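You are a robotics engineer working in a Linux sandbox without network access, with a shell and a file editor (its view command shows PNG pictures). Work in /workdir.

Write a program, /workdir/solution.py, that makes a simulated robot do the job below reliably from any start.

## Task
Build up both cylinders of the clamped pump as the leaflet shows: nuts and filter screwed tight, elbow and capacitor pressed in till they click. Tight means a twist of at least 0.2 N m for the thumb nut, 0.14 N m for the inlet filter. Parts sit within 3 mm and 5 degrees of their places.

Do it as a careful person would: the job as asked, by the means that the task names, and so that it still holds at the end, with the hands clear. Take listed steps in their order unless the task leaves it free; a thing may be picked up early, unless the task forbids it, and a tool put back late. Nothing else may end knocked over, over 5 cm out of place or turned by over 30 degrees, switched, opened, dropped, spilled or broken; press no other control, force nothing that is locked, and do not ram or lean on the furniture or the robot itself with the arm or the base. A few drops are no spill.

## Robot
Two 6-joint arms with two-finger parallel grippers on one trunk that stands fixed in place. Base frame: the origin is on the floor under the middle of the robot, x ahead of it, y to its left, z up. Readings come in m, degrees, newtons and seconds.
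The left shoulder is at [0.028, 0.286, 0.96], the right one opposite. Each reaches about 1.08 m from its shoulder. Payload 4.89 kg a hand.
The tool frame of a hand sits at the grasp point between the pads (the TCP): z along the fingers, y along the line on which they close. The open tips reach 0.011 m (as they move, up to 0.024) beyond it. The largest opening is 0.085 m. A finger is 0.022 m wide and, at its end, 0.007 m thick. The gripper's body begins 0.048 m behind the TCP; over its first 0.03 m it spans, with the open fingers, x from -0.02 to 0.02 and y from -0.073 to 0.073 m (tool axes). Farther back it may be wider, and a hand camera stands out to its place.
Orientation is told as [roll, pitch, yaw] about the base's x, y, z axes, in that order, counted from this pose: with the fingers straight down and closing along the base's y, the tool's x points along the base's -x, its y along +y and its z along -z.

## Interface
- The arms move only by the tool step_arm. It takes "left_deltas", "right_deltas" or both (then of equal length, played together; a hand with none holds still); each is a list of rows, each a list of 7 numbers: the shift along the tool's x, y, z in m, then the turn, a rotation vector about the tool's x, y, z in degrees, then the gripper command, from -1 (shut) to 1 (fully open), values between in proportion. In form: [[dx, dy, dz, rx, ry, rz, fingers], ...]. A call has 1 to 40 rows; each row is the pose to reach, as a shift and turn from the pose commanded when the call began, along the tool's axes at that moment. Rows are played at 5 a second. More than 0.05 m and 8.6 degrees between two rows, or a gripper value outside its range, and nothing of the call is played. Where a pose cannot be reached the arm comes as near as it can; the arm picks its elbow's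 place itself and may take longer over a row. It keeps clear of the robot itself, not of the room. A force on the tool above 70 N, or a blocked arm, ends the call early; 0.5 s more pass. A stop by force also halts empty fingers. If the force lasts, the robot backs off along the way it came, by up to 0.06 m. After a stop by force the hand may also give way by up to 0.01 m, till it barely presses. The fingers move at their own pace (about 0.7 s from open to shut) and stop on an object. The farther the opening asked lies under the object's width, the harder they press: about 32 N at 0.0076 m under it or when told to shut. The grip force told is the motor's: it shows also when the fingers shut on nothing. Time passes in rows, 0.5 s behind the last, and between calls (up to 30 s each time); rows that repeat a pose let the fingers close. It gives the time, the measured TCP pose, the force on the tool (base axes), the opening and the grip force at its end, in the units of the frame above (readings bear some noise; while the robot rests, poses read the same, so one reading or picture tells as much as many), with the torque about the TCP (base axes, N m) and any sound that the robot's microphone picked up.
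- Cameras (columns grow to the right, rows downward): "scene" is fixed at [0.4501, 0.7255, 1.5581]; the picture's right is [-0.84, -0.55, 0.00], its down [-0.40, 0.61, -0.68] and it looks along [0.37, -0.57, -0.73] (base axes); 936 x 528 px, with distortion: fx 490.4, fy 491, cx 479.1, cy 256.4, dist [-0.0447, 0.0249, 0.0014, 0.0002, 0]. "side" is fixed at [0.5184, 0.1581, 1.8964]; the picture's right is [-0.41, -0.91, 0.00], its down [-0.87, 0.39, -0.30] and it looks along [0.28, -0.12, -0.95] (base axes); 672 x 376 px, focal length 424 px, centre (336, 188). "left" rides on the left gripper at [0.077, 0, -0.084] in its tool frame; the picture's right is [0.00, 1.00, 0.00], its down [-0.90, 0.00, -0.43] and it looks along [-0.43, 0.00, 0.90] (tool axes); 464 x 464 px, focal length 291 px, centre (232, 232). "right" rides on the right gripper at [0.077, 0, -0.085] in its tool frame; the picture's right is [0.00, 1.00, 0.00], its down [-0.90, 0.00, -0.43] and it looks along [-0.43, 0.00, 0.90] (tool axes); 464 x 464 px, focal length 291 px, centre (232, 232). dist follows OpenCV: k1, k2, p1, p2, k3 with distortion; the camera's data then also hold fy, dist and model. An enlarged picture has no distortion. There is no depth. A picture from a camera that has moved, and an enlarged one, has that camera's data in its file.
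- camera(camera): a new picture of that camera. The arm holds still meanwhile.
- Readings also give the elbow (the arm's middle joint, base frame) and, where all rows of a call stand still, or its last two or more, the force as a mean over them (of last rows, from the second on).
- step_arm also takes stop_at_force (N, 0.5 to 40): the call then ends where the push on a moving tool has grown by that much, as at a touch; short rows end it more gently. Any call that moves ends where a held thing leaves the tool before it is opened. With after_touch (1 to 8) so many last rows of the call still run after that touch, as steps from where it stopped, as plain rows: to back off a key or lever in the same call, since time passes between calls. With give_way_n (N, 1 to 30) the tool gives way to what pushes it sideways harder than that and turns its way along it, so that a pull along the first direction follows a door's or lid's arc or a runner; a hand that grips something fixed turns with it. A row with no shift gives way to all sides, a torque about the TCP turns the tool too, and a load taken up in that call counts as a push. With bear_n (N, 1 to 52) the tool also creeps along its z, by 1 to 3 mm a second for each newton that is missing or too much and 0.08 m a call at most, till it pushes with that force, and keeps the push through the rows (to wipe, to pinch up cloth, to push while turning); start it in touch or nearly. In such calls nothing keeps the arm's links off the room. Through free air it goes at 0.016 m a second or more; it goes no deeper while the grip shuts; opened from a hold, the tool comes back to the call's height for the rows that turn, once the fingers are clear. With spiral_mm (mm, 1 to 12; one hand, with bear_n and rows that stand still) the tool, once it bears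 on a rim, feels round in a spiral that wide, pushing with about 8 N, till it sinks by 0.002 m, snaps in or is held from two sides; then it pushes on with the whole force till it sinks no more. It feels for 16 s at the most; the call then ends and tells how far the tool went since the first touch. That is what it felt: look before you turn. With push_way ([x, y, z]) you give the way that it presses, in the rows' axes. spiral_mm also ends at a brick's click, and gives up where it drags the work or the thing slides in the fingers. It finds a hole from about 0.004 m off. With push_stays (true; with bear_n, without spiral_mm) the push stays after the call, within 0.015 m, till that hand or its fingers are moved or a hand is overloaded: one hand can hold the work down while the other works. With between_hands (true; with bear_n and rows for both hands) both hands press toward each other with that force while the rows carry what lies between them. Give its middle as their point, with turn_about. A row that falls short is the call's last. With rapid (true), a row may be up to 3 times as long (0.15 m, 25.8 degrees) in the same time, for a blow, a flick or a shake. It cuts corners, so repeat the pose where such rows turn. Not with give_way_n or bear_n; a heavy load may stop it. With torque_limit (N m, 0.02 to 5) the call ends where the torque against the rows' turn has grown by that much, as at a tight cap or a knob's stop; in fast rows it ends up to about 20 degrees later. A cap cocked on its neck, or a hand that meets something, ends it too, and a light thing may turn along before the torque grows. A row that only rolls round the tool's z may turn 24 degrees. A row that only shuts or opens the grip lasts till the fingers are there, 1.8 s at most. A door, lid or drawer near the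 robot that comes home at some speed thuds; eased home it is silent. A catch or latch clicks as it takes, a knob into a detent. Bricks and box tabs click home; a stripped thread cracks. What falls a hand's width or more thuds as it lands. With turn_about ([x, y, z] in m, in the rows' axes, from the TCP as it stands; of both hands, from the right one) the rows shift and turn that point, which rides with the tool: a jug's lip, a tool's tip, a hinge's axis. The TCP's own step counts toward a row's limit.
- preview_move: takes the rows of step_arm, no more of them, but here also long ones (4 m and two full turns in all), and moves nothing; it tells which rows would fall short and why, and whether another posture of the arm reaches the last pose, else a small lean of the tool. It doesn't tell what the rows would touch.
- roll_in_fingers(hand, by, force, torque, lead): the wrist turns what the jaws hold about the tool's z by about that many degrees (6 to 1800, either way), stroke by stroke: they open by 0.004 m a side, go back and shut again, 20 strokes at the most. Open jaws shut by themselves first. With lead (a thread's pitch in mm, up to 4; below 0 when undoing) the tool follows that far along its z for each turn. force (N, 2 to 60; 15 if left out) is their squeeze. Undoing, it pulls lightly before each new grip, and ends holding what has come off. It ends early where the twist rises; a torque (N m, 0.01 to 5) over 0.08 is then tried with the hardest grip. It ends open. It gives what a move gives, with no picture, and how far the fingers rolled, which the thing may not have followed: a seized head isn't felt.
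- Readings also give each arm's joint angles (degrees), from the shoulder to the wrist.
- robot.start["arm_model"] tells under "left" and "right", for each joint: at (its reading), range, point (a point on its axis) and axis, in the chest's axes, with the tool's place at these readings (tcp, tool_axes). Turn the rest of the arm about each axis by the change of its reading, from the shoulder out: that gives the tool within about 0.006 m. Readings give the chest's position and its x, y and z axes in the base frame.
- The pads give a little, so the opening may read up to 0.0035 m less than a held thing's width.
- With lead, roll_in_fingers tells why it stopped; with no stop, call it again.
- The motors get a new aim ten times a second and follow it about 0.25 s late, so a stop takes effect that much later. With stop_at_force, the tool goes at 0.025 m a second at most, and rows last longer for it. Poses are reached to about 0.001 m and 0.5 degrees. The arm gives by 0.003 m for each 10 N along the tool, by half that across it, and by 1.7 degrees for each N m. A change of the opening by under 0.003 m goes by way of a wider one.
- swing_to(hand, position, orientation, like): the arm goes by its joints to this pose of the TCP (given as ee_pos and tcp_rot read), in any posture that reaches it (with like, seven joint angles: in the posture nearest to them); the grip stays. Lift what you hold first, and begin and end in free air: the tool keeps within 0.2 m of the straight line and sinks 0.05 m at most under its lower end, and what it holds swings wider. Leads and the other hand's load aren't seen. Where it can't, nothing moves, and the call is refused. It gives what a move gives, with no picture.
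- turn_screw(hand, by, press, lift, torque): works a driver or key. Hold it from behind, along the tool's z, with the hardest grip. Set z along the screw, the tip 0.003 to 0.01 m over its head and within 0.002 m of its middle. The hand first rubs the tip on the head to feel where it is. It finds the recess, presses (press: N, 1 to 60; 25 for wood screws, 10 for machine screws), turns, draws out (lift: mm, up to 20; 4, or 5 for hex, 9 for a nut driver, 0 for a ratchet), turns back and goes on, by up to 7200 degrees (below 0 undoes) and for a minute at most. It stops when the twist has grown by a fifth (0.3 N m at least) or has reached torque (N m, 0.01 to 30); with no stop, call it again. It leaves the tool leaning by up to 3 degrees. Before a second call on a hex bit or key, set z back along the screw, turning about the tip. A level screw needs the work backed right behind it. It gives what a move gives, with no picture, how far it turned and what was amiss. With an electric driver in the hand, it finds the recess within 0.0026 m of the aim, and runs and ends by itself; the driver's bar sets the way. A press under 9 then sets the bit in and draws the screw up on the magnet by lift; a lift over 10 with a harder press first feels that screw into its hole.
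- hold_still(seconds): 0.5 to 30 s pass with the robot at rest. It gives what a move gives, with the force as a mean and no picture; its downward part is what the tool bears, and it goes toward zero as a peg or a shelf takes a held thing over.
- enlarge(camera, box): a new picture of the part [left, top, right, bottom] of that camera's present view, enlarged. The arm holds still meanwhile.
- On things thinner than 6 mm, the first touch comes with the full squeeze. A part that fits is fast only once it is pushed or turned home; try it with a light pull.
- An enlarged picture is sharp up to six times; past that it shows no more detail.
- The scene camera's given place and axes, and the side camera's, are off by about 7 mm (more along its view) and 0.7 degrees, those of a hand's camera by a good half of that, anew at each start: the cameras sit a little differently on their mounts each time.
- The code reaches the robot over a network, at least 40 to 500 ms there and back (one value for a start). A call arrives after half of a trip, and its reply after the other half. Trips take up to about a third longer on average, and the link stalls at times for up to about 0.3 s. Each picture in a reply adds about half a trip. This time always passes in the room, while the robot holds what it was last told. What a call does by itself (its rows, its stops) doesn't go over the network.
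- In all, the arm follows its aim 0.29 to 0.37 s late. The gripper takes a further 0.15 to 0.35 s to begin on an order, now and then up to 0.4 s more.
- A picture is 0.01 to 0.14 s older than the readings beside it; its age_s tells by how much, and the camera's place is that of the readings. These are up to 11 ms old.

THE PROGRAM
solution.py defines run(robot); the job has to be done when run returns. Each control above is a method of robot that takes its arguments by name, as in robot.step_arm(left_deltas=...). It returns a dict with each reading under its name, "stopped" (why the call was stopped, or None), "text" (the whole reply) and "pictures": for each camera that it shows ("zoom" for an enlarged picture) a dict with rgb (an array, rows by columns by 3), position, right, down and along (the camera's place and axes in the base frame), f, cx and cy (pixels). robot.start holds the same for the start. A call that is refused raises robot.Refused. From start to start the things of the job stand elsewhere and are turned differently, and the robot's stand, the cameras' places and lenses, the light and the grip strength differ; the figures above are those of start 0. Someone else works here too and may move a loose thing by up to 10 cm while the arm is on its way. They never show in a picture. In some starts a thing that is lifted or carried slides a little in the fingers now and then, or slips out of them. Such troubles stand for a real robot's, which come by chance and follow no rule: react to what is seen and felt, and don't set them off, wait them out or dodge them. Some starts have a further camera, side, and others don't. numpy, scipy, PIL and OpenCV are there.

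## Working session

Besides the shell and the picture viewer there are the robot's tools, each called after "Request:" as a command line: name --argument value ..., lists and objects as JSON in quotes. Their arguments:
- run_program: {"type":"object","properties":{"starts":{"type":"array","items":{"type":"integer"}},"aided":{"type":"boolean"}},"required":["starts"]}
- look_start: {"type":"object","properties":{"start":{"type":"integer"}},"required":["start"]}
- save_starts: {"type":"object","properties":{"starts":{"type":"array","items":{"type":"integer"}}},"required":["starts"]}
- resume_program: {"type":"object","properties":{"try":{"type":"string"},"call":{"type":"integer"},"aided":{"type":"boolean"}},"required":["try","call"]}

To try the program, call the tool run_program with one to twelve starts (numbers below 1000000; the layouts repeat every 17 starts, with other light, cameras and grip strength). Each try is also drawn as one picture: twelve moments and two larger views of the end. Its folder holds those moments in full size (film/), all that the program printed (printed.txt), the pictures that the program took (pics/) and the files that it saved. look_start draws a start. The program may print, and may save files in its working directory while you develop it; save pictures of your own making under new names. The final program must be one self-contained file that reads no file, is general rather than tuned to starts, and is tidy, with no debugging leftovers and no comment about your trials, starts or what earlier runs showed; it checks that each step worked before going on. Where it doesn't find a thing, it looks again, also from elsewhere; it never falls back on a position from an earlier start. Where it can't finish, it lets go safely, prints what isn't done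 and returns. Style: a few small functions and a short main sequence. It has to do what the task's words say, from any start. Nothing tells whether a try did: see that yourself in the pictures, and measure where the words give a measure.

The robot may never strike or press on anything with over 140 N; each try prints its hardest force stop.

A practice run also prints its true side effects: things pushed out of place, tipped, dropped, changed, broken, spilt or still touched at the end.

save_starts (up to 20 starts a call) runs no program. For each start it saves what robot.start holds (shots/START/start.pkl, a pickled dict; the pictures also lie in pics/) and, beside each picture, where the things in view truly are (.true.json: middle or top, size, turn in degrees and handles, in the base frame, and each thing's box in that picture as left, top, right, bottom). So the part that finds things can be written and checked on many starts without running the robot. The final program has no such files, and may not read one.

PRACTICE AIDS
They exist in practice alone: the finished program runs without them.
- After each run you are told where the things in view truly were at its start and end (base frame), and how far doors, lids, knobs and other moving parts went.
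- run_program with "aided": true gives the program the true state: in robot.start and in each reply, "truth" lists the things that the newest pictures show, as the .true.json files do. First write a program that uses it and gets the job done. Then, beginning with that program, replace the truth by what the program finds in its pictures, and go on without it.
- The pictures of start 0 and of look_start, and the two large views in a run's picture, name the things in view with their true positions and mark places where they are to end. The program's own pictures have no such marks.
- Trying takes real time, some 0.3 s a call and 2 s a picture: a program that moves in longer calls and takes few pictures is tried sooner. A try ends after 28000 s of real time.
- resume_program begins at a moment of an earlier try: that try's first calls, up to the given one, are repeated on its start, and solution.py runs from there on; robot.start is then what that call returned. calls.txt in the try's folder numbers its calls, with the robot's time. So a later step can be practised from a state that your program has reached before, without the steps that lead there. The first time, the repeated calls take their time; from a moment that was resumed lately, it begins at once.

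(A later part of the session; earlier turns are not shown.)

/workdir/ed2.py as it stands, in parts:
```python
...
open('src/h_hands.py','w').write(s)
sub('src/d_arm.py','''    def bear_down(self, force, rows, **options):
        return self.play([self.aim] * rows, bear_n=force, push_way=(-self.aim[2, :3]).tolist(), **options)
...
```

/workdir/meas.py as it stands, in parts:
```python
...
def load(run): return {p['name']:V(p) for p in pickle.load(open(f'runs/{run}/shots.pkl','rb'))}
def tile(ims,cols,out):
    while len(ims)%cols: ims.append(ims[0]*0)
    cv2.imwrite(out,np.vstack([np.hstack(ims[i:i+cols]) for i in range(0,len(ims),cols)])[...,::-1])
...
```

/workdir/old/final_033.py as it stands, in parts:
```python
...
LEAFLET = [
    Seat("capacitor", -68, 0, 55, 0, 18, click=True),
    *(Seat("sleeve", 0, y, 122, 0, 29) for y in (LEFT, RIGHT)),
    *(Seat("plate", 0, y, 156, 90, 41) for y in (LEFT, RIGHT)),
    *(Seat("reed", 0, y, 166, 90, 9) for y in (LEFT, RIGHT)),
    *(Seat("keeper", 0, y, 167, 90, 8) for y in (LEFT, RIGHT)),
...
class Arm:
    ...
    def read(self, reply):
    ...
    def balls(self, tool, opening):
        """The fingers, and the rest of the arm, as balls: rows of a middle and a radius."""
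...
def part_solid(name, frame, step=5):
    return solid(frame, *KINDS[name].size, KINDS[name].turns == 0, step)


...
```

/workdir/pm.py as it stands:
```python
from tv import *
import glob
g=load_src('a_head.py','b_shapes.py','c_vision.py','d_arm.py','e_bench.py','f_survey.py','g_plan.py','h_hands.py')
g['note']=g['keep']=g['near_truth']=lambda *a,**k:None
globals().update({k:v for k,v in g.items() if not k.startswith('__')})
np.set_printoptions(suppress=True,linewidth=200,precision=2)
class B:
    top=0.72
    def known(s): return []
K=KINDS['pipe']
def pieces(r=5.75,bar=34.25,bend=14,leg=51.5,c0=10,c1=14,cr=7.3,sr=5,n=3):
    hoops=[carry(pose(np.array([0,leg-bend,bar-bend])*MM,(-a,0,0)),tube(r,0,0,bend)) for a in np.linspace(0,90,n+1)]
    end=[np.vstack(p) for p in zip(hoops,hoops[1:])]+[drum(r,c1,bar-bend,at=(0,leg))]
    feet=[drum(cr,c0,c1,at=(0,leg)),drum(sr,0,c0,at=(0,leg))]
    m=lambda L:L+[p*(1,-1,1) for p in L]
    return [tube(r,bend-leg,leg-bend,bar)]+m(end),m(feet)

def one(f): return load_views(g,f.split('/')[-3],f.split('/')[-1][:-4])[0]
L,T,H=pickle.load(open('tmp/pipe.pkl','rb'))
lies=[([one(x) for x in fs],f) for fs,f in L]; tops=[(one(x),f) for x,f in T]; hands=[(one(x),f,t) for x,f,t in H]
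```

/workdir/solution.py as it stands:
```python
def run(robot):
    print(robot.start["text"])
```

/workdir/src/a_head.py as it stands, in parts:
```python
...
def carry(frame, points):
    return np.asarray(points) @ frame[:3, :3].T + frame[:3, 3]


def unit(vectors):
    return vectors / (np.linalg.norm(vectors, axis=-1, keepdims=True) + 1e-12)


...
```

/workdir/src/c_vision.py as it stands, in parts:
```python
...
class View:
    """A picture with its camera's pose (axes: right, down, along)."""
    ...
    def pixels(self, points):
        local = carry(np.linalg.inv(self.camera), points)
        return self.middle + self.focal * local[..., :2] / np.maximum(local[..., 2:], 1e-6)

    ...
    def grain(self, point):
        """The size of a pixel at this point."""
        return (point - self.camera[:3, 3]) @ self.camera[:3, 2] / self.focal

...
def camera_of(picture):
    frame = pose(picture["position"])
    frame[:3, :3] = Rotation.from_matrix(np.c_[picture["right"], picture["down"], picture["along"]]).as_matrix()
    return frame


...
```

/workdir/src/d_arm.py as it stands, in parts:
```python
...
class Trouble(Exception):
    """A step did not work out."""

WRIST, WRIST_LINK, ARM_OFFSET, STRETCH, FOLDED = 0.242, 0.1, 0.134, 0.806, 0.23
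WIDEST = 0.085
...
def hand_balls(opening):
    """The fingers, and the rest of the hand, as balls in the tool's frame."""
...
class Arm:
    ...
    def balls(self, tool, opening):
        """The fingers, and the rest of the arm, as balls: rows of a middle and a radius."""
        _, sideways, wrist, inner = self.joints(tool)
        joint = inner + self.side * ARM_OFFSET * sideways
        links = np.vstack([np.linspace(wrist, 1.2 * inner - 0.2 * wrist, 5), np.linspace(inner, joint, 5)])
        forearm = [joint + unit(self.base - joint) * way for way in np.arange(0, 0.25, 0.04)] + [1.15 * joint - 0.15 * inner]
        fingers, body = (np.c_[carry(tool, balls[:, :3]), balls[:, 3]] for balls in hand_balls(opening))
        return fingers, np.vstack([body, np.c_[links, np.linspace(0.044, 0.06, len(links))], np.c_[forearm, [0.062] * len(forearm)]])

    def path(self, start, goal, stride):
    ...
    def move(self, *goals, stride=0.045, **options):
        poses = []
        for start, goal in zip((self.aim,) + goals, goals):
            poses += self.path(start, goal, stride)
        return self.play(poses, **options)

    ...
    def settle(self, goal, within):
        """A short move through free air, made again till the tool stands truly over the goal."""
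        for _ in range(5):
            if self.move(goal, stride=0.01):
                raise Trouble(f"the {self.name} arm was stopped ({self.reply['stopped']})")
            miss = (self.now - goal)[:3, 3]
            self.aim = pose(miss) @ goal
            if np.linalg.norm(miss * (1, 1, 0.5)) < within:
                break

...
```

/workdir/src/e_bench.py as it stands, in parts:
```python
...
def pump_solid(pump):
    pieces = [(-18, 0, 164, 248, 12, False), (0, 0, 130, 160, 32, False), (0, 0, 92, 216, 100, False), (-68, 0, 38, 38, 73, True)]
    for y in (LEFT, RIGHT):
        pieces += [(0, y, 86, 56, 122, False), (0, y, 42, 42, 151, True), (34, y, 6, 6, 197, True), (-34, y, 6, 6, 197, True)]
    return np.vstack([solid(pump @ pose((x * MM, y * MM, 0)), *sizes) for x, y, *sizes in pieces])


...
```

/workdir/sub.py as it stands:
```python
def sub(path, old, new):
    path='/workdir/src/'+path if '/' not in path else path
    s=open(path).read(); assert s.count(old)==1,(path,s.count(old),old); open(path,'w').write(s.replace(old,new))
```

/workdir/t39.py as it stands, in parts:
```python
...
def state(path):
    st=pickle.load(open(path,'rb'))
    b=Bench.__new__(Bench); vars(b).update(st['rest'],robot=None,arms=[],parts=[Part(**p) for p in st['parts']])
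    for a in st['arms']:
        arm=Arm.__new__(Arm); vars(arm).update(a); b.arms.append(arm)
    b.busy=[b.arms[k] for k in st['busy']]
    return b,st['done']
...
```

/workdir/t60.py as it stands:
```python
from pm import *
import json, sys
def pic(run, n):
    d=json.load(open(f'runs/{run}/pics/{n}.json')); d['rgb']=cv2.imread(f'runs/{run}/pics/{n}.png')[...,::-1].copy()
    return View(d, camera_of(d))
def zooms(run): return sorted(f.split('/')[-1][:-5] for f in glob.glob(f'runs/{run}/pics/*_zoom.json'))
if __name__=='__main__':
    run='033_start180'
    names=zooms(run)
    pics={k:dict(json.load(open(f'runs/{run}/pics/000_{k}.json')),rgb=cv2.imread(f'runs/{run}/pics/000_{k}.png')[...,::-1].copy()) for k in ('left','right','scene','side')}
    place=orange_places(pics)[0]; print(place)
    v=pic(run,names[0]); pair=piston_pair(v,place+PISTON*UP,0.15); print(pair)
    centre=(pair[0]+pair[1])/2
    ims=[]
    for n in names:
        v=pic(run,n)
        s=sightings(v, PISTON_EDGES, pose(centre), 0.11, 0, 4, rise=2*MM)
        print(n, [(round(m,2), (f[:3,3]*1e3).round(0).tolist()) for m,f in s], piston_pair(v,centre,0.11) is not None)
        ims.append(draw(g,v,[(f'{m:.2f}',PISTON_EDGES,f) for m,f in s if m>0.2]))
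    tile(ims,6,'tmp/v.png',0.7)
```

```bash
cd /workdir && cp old/final_033.py solution.py; grep -c "leant" runs/*/log.txt | grep -v ":0"; grep -h "leant" runs/*/log.txt | cut -c1-260 | head -20; grep -h "hardest press" runs/*/log.txt | head -3; cat src/z_dev.py | head -70; cat > t67.py <<'E'
from t39 import *
bench,done=state('runs/032_start73/state_99_52.pkl')
arm=bench.arms[1]
arm.read(dict(text='',right_ee_pos=[0.8924, 0.0212, 0.7535],right_tcp_rot=[0.2, 8.1, -120.5],right_finger_gap=0.03,right_wrist_force=[0,0,0]))
t=arm.now
built=[(seat.name,part_solid(seat.name, bench.pump @ seat.frame,2)) for seat in LEAFLET[:16]]
f,b=arm.balls(t,0.03)
print((b[-18:]*1e3).round(1))
for n,p in built[-3:]:
    dd,ii=cKDTree(p).query(b[-18:,:3]); print(n,p.max(0),(dd*1e3).round(1))
E
OMP_NUM_THREADS=1 python t67.py
```

```text
runs/029_start31/log.txt:4
    clock: 152.6 | ee_pos: [0.9737, -0.1044, 0.7583] | tcp_rot: [-0.1, -14.9, -9.1] | wrist_force: [-0.7, 0.0, 0.4] | torque: [-0.01, -0.02, 0.01] | finger_gap: 0.0361 | grasp_force: 0.1 | joint angles: [12.5, 80.2, 0.0, 19.2, 113.3, 95.5, 20.9] | right joints
    clock: 153.6 | ee_pos: [0.9737, -0.1045, 0.7583] | tcp_rot: [-0.1, -14.9, -9.1] | wrist_force: [0.0, -0.3, 0.1] | mean force: [0.17, -0.04, -0.11] | torque: [0.0, 0.0, 0.01] | finger_gap: 0.0361 | grasp_force: 0.1 | joint angles: [12.5, 80.2, 0.0, 19.2, 11
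    clock: 155.2 | ee_pos: [0.974, -0.1042, 0.7586] | tcp_rot: [0.1, -15.0, -9.1] | wrist_force: [1.5, 1.4, 2.6] | mean force: [0.3, 0.91, 1.4] | torque: [0.06, -0.05, 0.03] | finger_gap: 0.0281 | grasp_force: 41.6 | joint angles: [12.5, 80.1, 0.0, 19.3, 113.5
    clock: 159.4 | ee_pos: [0.9686, -0.1063, 0.8005] | tcp_rot: [-0.1, -14.9, -9.0] | wrist_force: [-0.6, -0.6, -0.4] | torque: [0.02, -0.01, 0.01] | finger_gap: 0.0281 | grasp_force: 42.2 | joint angles: [12.4, 75.6, 0.0, 22.4, 112.0, 95.5, 20.8] | right join
import pickle, os, time
_K = [0]
_LOG = open("log.txt", "a")
def _fmt(a):
    return " ".join(str(np.round(x, 4).tolist()) if isinstance(x, (np.ndarray, float)) else str(x) for x in a)
def note(*a):
    _LOG.write("# " + _fmt(a) + "\n"); _LOG.flush()
def keep(view, tag, **more):
    _K[0] += 1
    os.makedirs("views", exist_ok=True)
    ok, png = cv2.imencode(".png", view.rgb)
    note("view", _K[0], tag)
    pickle.dump(dict(png=png, camera=view.camera, f=view.focal, middle=view.middle, tag=tag, **more), open("views/%03d_%s.pkl" % (_K[0], tag.replace(" ", "_")), "wb"))
class Logged:
    def __init__(self, robot):
        self._r, self.start, self.Refused, self._n = robot, robot.start, robot.Refused, 0
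        self.truth = robot.start.get("truth")
    def __getattr__(self, name):
        def call(**given):
            reply = getattr(self._r, name)(**given)
            self._n += 1
            self.truth = reply.get("truth", self.truth)
            short = {k: (f"{len(v)} rows, last {np.round(v[-1], 4).tolist()}" if k.endswith("deltas") else v) for k, v in given.items()}
            hand = given.get("hand") or given.get("camera") or next((k[:-7] for k in given if k.endswith("deltas")), "left")
            other = "right" if hand == "left" else "left"
            lines = [l for l in reply["text"].split("\n") if l.strip() and not l.startswith((other + "_", "chest", hand + "_elbow", "truth"))]
            _LOG.write(f"[{self._n}] {name} {short}\n" + ("" if name == "enlarge" else "    " + " | ".join(l.replace(hand + "_", "") for l in lines)[:1200] + "\n")); _LOG.flush()
            return reply
        return call
def near_truth(truth, name, frame):
    things = (truth.get("things", []) if isinstance(truth, dict) else truth) or []
    mid = carry(frame, UP * {"plate": 9.5, "keeper": 3.5}.get(name, KINDS[name].size[2] / 2) * MM)
    near = [t for t in things if name.split()[-1] == t["name"].split()[-1]]
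    if not near:
        return ""
    t = min(near, key=lambda t: np.linalg.norm(t["centre"] - mid))
    return f"TRUE {((t['centre'] - mid) * 1e3).round().astype(int).tolist()} t{t['tilt']}"
def scene(bench):
    p = bench.robot.camera(camera="scene")["pictures"]["scene"]
    keep(View(p, camera_of(p)), "trouble", truth=bench.robot.truth)
def snapshot(bench, done):
    arms = [{k: v for k, v in vars(a).items() if k not in ("robot", "reply")} for a in bench.arms]
    rest = {k: v for k, v in vars(bench).items() if k not in ("robot", "arms", "busy", "parts")}
    state = dict(arms=arms, rest=rest, busy=[bench.arms.index(a) for a in bench.busy], parts=[vars(p) for p in bench.parts], done=done, n=bench.robot._n)
    pickle.dump(state, open(f"state_{done:02d}_{bench.robot._n}.pkl", "wb"))
def restore(robot, path):
    state = pickle.load(open(path, "rb"))
    bench = Bench.__new__(Bench)
    vars(bench).update(state["rest"], robot=robot, arms=[], parts=[Part(**p) for p in state["parts"]])
    for a in state["arms"]:
        arm = Arm.__new__(Arm)
        vars(arm).update(a, robot=robot)
        arm.read(robot.start)
        arm.aim = arm.now
        bench.arms.append(arm)
    bench.busy = [bench.arms[k] for k in state["busy"]]
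    robot._n = state["n"]
    return bench, state["done"]
[[ 874.4   -7.8  993.1   44. ]
 [ 846.1  -17.2  989.8   45.8]
 [ 817.8  -26.6  986.5   47.6]
 [ 789.5  -36.   983.3   49.3]
 [ 761.2  -45.4  980.    51.1]
 [ 780.   -39.1  982.2   52.9]
 [ 790.6  -70.9  982.2   54.7]
 [ 801.2 -102.7  982.2   56.4]
 [ 811.8 -134.5  982.2   58.2]
 [ 822.3 -166.3  982.2   60. ]
 [ 822.3 -166.3  982.2   62. ]
 [ 784.4 -178.9  981.1   62. ]
 [ 746.5 -191.5  980.    62. ]
 [ 708.5 -204.1  978.9   62. ]
 [ 670.6 -216.8  977.8   62. ]
 [ 632.6 -229.4  976.7   62. ]
 [ 594.7 -242.   975.6   62. ]
 [ 828.7 -185.4  982.2   62. ]]
nut [ 0.84 -0.02  0.92] [ 84.1  69.8  64.7  65.3  77.5  68.1  70.5  84.4 106.5 133.3 133.3 149.1 172.3 200.6 232.2 266.  301.3 150.6]
nut [ 0.77 -0.02  0.92] [130.2 104.5  81.7  64.9  58.2  61.5  71.   91.6 118.2 147.5 147.5 146.7 155.6 172.9 196.5 224.5 255.7 165.9]
nut [ 0.84 -0.15  0.92] [169.2 153.8 142.5 136.6 136.5 135.9 106.9  81.5  64.   60.3  60.3  66.   90.4 123.2 159.3 196.9 235.3  60.8]
```

```bash
cd /workdir && grep -h -B3 "leant" runs/029_start31/log.txt | cut -c1-700 | head -14; ls runs/029_start31; cat > t68.py <<'E'
from t39 import *
bench,done=state(glob.glob('runs/029_start31/state_99*')[0])
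arm=bench.arms[1]
arm.read(dict(text='',right_ee_pos=[0.9737, -0.1044, 0.7583],right_tcp_rot=[-0.1, -14.9, -9.1],right_finger_gap=0.03,right_wrist_force=[0,0,0]))
t=arm.now
f,b=arm.balls(t,0.03)
print((b[-18:]*1e3).round(1))
p=pump_solid(bench.pump)
dd,ii=cKDTree(p).query(b[-18:,:3]); print((dd*1e3).round(1)); print((p[ii]*1e3).round())
E
OMP_NUM_THREADS=1 python t68.py; grep -h -o "hardest press[^|]*" runs/*/log.txt | sort | uniq -c; grep -l "hardest press" runs/*/log.txt
```

```text
# view 22 near elbow
# near [1.0, 1.0]
[60] step_arm {'right_deltas': '10 rows, last [0.0076, -0.0002, 0.0275, 0.0, 0.0, -0.0, -0.1529]', 'stop_at_force': 5}
    clock: 152.6 | ee_pos: [0.9737, -0.1044, 0.7583] | tcp_rot: [-0.1, -14.9, -9.1] | wrist_force: [-0.7, 0.0, 0.4] | torque: [-0.01, -0.02, 0.01] | finger_gap: 0.0361 | grasp_force: 0.1 | joint angles: [12.5, 80.2, 0.0, 19.2, 113.3, 95.5, 20.9] | right joints allow a turn about the tool's z of: [150.0, -190.0] | the right forearm leant on something, up to 6 N
[61] step_arm {'right_deltas': '1 rows, last [0.0, 0.0, -0.0, -0.0, -0.0, -0.0, -0.1529]'}
    clock: 153.6 | ee_pos: [0.9737, -0.1045, 0.7583] | tcp_rot: [-0.1, -14.9, -9.1] | wrist_force: [0.0, -0.3, 0.1] | mean force: [0.17, -0.04, -0.11] | torque: [0.0, 0.0, 0.01] | finger_gap: 0.0361 | grasp_force: 0.1 | joint angles: [12.5, 80.2, 0.0, 19.2, 113.3, 95.5, 20.9] | right joints allow a turn about the tool's z of: [150.0, -190.0] | the right forearm leant on something, up to 6 N
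[62] step_arm {'right_deltas': '1 rows, last [0.0, 0.0, -0.0, -0.0, 0.0, -0.0, -1.0]'}
    clock: 155.2 | ee_pos: [0.974, -0.1042, 0.7586] | tcp_rot: [0.1, -15.0, -9.1] | wrist_force: [1.5, 1.4, 2.6] | mean force: [0.3, 0.91, 1.4] | torque: [0.06, -0.05, 0.03] | finger_gap: 0.0281 | grasp_force: 41.6 | joint angles: [12.5, 80.1, 0.0, 19.3, 113.5, 95.4, 20.9] | right joints allow a turn about the tool's z of: [150.0, -190.0] | the right forearm leant on something, up to 8 N
[63] step_arm {'right_deltas': '9 rows, last [-0.0071, -0.0023, -0.0436, 0.0, 0.0, -0.0, -1.0]', 'stop_at_force': 12}
    clock: 159.4 | ee_pos: [0.9686, -0.1063, 0.8005] | tcp_rot: [-0.1, -14.9, -9.0] | wrist_force: [-0.6, -0.6, -0.4] | torque: [0.02, -0.01, 0.01] | finger_gap: 0.0281 | grasp_force: 42.2 | joint angles: [12.4, 75.6, 0.0, 22.4, 112.0, 95.5, 20.8] | right joints allow a turn about the tool's z of: [150.0, -190.0] | the right forearm leant on something, up to 5 N
calls.txt
film.png
log.txt
printed.txt
solution.py
state_00_81.pkl
state_01_233.pkl
state_02_361.pkl
state_03_519.pkl
state_04_576.pkl
state_50_233.pkl
state_54_1112.pkl
state_99_54.pkl
views
[[ 912.3  -94.1  992.2   44. ]
 [ 883.9 -100.4  985.    45.8]
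 [ 855.4 -106.7  977.8   47.6]
 [ 827.  -113.   970.6   49.3]
 [ 798.6 -119.3  963.4   51.1]
 [ 817.5 -115.1  968.2   52.9]
 [ 824.8 -147.8  968.2   54.7]
 [ 832.  -180.5  968.2   56.4]
 [ 839.2 -213.2  968.2   58.2]
 [ 846.5 -246.   968.2   60. ]
 [ 846.5 -246.   968.2   62. ]
 [ 807.4 -254.6  967.8   62. ]
 [ 768.4 -263.2  967.4   62. ]
 [ 729.3 -271.9  967.    62. ]
 [ 690.3 -280.5  966.5   62. ]
 [ 651.2 -289.2  966.1   62. ]
 [ 612.2 -297.8  965.7   62. ]
 [ 850.8 -265.6  968.2   62. ]]
[114.2  90.2  70.6  59.6  61.5  58.7  79.2  61.   52.8  62.   62.   64.6  68.5  77.8 102.3 134.5 170.1  74.4]
[[ 827.  -84.  917.]
 [ 827.  -84.  917.]
 [ 826.  -87.  917.]
 [ 824.  -88.  917.]
 [ 822.  -87.  917.]
 [ 824.  -88.  917.]
 [ 824.  -88.  917.]
 [ 824. -213.  917.]
 [ 827. -215.  917.]
 [ 826. -218.  917.]
 [ 826. -218.  917.]
 [ 822. -218.  917.]
 [ 756. -219.  917.]
 [ 754. -218.  917.]
 [ 754. -218.  917.]
 [ 754. -218.  917.]
 [ 754. -218.  917.]
 [ 826. -218.  917.]]
```

```bash
cd /workdir && PYTHONPATH=. python - <<'E'
from sub import sub
sub('src/d_arm.py','''        joint = inner + self.side * ARM_OFFSET * sideways
        links = np.vstack([np.linspace(wrist, 1.2 * inner - 0.2 * wrist, 5), np.linspace(inner, joint, 5)])
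        forearm = [joint + unit(self.base - joint) * way for way in np.arange(0, 0.25, 0.04)] + [1.15 * joint - 0.15 * inner]
        fingers, body = (np.c_[carry(tool, balls[:, :3]), balls[:, 3]] for balls in hand_balls(opening))
        return fingers, np.vstack([body, np.c_[links, np.linspace(0.044, 0.06, len(links))], np.c_[forearm, [0.062] * len(forearm)]])
''','''        joint = inner + self.side * FOREARM_OFFSET * sideways
        links = np.vstack([np.linspace(wrist, 1.2 * inner - 0.2 * wrist, 5), np.linspace(inner, joint, 5)])
        forearm = np.linspace(joint, joint + 0.28 * unit(self.base - joint), 8)
        fingers, body = (np.c_[carry(tool, balls[:, :3]), balls[:, 3]] for balls in hand_balls(opening))
        return fingers, np.vstack([body, np.c_[links, [0.048] * len(links)], np.c_[forearm, [0.066] * len(forearm)]])
''')
sub('src/d_arm.py','''WRIST, WRIST_LINK, ARM_OFFSET, STRETCH, FOLDED = 0.242, 0.1, 0.134, 0.806, 0.23''','''WRIST, WRIST_LINK, ARM_OFFSET, FOREARM_OFFSET, STRETCH, FOLDED = 0.242, 0.1, 0.134, 0.127, 0.806, 0.23''')
sub('src/d_arm.py','''            if self.move(goal, stride=0.01):
                raise Trouble(f"the {self.name} arm was stopped ({self.reply['stopped']})")
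''','''            if "leant on" in self.reply["text"]:
                raise Trouble(f"the {self.name} arm touched something")
            if self.move(goal, stride=0.01):
                raise Trouble(f"the {self.name} arm was stopped ({self.reply['stopped']})")
''')
E
time OMP_NUM_THREADS=1 timeout 570 python t66.py; cat strip.py
```

```text
0 7s sleeve r c5.1 t0 g6/26/99
1 5s 
2 5s 
3 4s filter* l c5.6 t7 g14/99/99
4 5s nut* r c5.0 t15 g17/99/99; filter* l c5.5 t15 g17/99/99
5 6s EARLY nut* r c9.9 t45 g20/19/99; nut* l c12.6 t53 g19/99/99; filter* l c12.7 t53 g39/99/99
6 5s nut l c4.1 t0 g6/28/99
7 6s 
8 4s 
9 6s nut* r c9.2 t8 g10/99/99
10 7s nut* l c7.1 t30 g23/30/99; elbow r c5.8 t23 g6/28/99; filter* r c7.0 t30 g47/21/99
11 4s 
12 7s EARLY nut* r c8.4 t37 g18/19/99; elbow l c12.0 t52 g18/99/99; filter* r c7.1 t30 g56/20/99
13 5s nut* r c5.3 t15 g27/99/99
14 7s EARLY elbow* r c10.1 t45 g21/25/99; nut r c7.7 t0 g11/19/1
15 7s EARLY nut* r c9.3 t7 g5/99/99; nut* l c5.2 t15 g21/99/99; filter r c4.6 t0 g5/99/8
16 9s EARLY nut* r c8.9 t15 g9/99/99; sleeve* r c6.8 t30 g39/99/99; nut* r c4.3 t8 g99/99/99; filter* l c5.9 t23 g19/99/99
"""Builds the final solution.py: src without the dev lines."""
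import glob,re,ast
text=''
for f in sorted(glob.glob('src/[a-x]_*.py')):
    text+=open(f).read().strip('\n')+'\n\n\n'
lines=[l for l in text.split('\n') if not re.match(r'\s*(note|keep|scene|snapshot)\(',l) and not l.rstrip().endswith('# dev') and l.strip()!='self.height()']
text='\n'.join(lines).rstrip('\n')+'\n'
for a,b in (('    robot = Logged(robot)\n',''),('restore(robot, RESUME) if RESUME else (Bench(robot), 0)','Bench(robot), 0'),
            ('        if not RESUME:\n            prepare(bench)','        prepare(bench)'),('LEAFLET[done:UNTIL]','LEAFLET'),
            ('    mark, found = best\n',''),('            except Trouble as trouble:\n                self.bring()','            except Trouble:\n                self.bring()')):
    assert text.count(a)==1,a
    text=text.replace(a,b)
ast.parse(text)
assert not re.search(r'truth|RESUME|\bnote\(|\bkeep\(|open\(f|pickle',text)
open('solution.py','w').write(text)
print(text.count('\n'),'lines; longest',max(map(len,lines)))
real	1m0.549s
user	1m50.258s
sys	0m0.694s
```

```bash
cd /workdir && python strip.py && cp solution.py old/final_035.py && cp -r src old/src_035 && ls runs/033_start170/film && python -c "
import cv2;print(cv2.imread('runs/033_start170/film.png').shape)"; diff old/final_033.py solution.py
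```

```text
1762 lines; longest 136
00_0s.png
01_52s.png
02_97s.png
03_164s.png
04_256s.png
05_365s.png
06_571s.png
07_755s.png
08_1002s.png
09_1280s.png
10_1572s.png
11_1926s.png
(1000, 1280, 3)
494c494
< WRIST, WRIST_LINK, ARM_OFFSET, STRETCH, FOLDED = 0.242, 0.1, 0.134, 0.806, 0.23
---
> WRIST, WRIST_LINK, ARM_OFFSET, FOREARM_OFFSET, STRETCH, FOLDED = 0.242, 0.1, 0.134, 0.127, 0.806, 0.23
575,577c575,577
<         joint = inner + self.side * ARM_OFFSET * sideways
<         forearm = [joint + unit(self.base - joint) * way for way in np.arange(0.04, 0.25, 0.04)]
<         links = np.vstack([np.linspace(wrist, 1.2 * inner - 0.2 * wrist, 5), np.linspace(inner, 1.15 * joint - 0.15 * inner, 6), forearm])
---
>         joint = inner + self.side * FOREARM_OFFSET * sideways
>         links = np.vstack([np.linspace(wrist, 1.2 * inner - 0.2 * wrist, 5), np.linspace(inner, joint, 5)])
>         forearm = np.linspace(joint, joint + 0.28 * unit(self.base - joint), 8)
579c579
<         return fingers, np.vstack([body, np.c_[links, np.full(len(links), 0.044)]])
---
>         return fingers, np.vstack([body, np.c_[links, [0.048] * len(links)], np.c_[forearm, [0.066] * len(forearm)]])
632a633,634
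>             if "leant on" in self.reply["text"]:
>                 raise Trouble(f"the {self.name} arm touched something")
837,845c839,848
< def piston_pair(view, centre, half):
<     """The middles of both pistons, the left one as seen from the robot first, or None."""
<     found = [fit([(view, PISTON_EDGES[0])], frame, (0.01, 0.01, 0.0001, 0.01, 0.01, 0.01), MM)[0][:3, 3]
<              for mark, frame in sightings(view, PISTON_EDGES, pose(centre), half, 0, 4, rise=2 * MM) if mark > 0.4]
<     for a in found:
<         for b in found:
<             if abs(np.linalg.norm(a - b) - 2 * CYLINDER) < 0.012 and np.cross(a, a - b)[2] > 0:
<                 return a, b
<     return None
---
> def piston_pair(view, centre, half, doubt):
>     """The middles of both pistons, the left one as seen from the robot first, or None. Their height may be off by `doubt`."""
>     best, pair = 0.4, None
>     for rise in np.arange(-doubt, doubt + MM, 0.006):
>         found = sightings(view, PISTON_EDGES, pose(centre + rise * UP), half, 0, 4, rise=2 * MM)
>         for (mark, left), (other_mark, right) in product(found, found):
>             in_order = np.cross(right[:3, 3], left[:3, 3])[2] > 0
>             if min(mark, other_mark) > best and abs(apart(left, right) - 2 * CYLINDER) < 0.012 and in_order:
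>                 best, pair = min(mark, other_mark), (left, right)
>     return pair and [fit([(view, PISTON_EDGES[0])], frame, (0.01, 0.01, 0.0001, 0.01, 0.01, 0.01), MM)[0][:3, 3] for frame in pair]
856,860c859,862
<         for rise in (0, 0.025, -0.025, 0.05, -0.05):
<             pair = piston_pair(views[-1], place + (PISTON + rise) * UP, 0.15)
<             if pair:
<                 bench.pump = pump_frame(*pair)
<                 return
---
>         pair = piston_pair(views[-1], place + PISTON * UP, 0.15, doubt=0.048)
>         if pair:
>             bench.pump = pump_frame(*pair)
>             return
870,871c872,873
<     arm.settle(raised(tool, 0.02), 2 * MM)
<     if not arm.move(raised(tool, -0.02), stride=0.001, stop_at_force=3):
---
>     arm.settle(raised(tool, 0.028), 2 * MM)
>     if not arm.move(raised(tool, -0.03), stride=0.001, stop_at_force=3):
902,903c904,905
<         view = arm.look(centre, 0.11)
<         pair = piston_pair(view, centre, 0.11)
---
>         view = arm.look(centre, 0.115)
>         pair = piston_pair(view, centre, 0.115, doubt=0.018)
```

View /workdir/runs/033_start170/film.png

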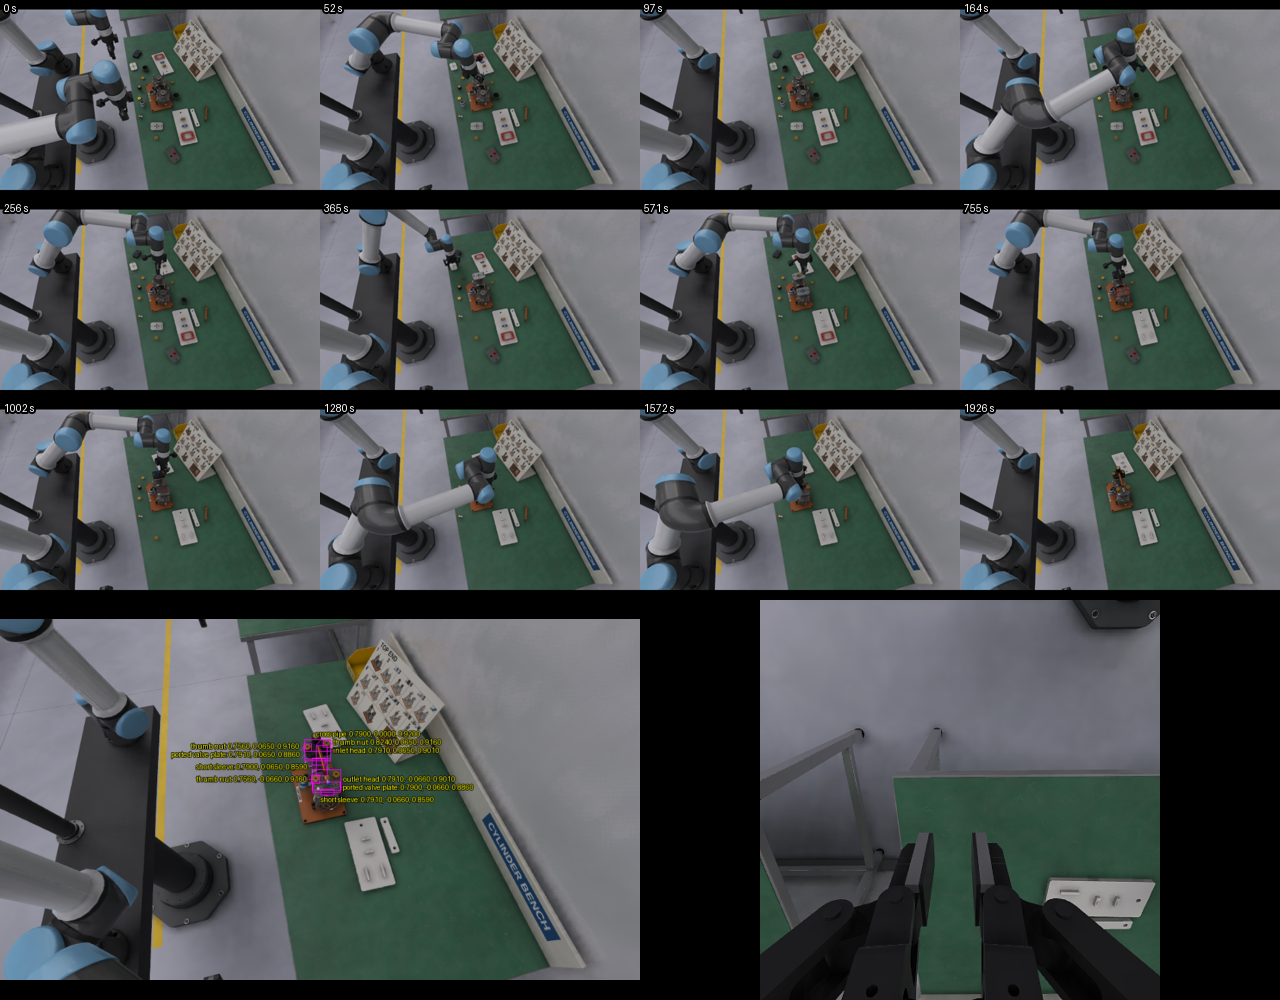

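```bash
cd /workdir && cat > ends.py <<'E'
from t60 import *
ims=[]
for run in sorted(glob.glob(f'runs/{sys.argv[1]}_*')):
    run=run[5:]; v=pic(run,zooms(run)[-1])
    c=v.camera; ray=c[:3,:3]@np.r_[(np.array([232,232])-v.middle)/v.focal,1]; at=c[:3,3]+ray*(0.92-c[2,3])/ray[2]; at[2]=0.84
    d=json.load(open(f'runs/{run}/pics/000_scene.json')); d['rgb']=cv2.imread(sorted(glob.glob(f'runs/{run}/film/*'))[-1])[...,::-1].copy()
    s=View(d,camera_of(d)); u=s.pixels(at); h=0.17/s.grain(at)
    crop=cv2.resize(cv2.getRectSubPix(d['rgb'],(int(2*h),int(2*h)),tuple(map(float,u))),(464,464),interpolation=cv2.INTER_CUBIC)
    crop=np.clip(crop*1.4,0,255).astype(np.uint8)
    cv2.putText(crop,run,(5,25),0,0.9,(255,255,0),2); ims+=[crop,v.rgb]
tile(ims,6,'tmp/v.png',0.7)
E
OMP_NUM_THREADS=1 python ends.py 033
```

```text
(no output)
```

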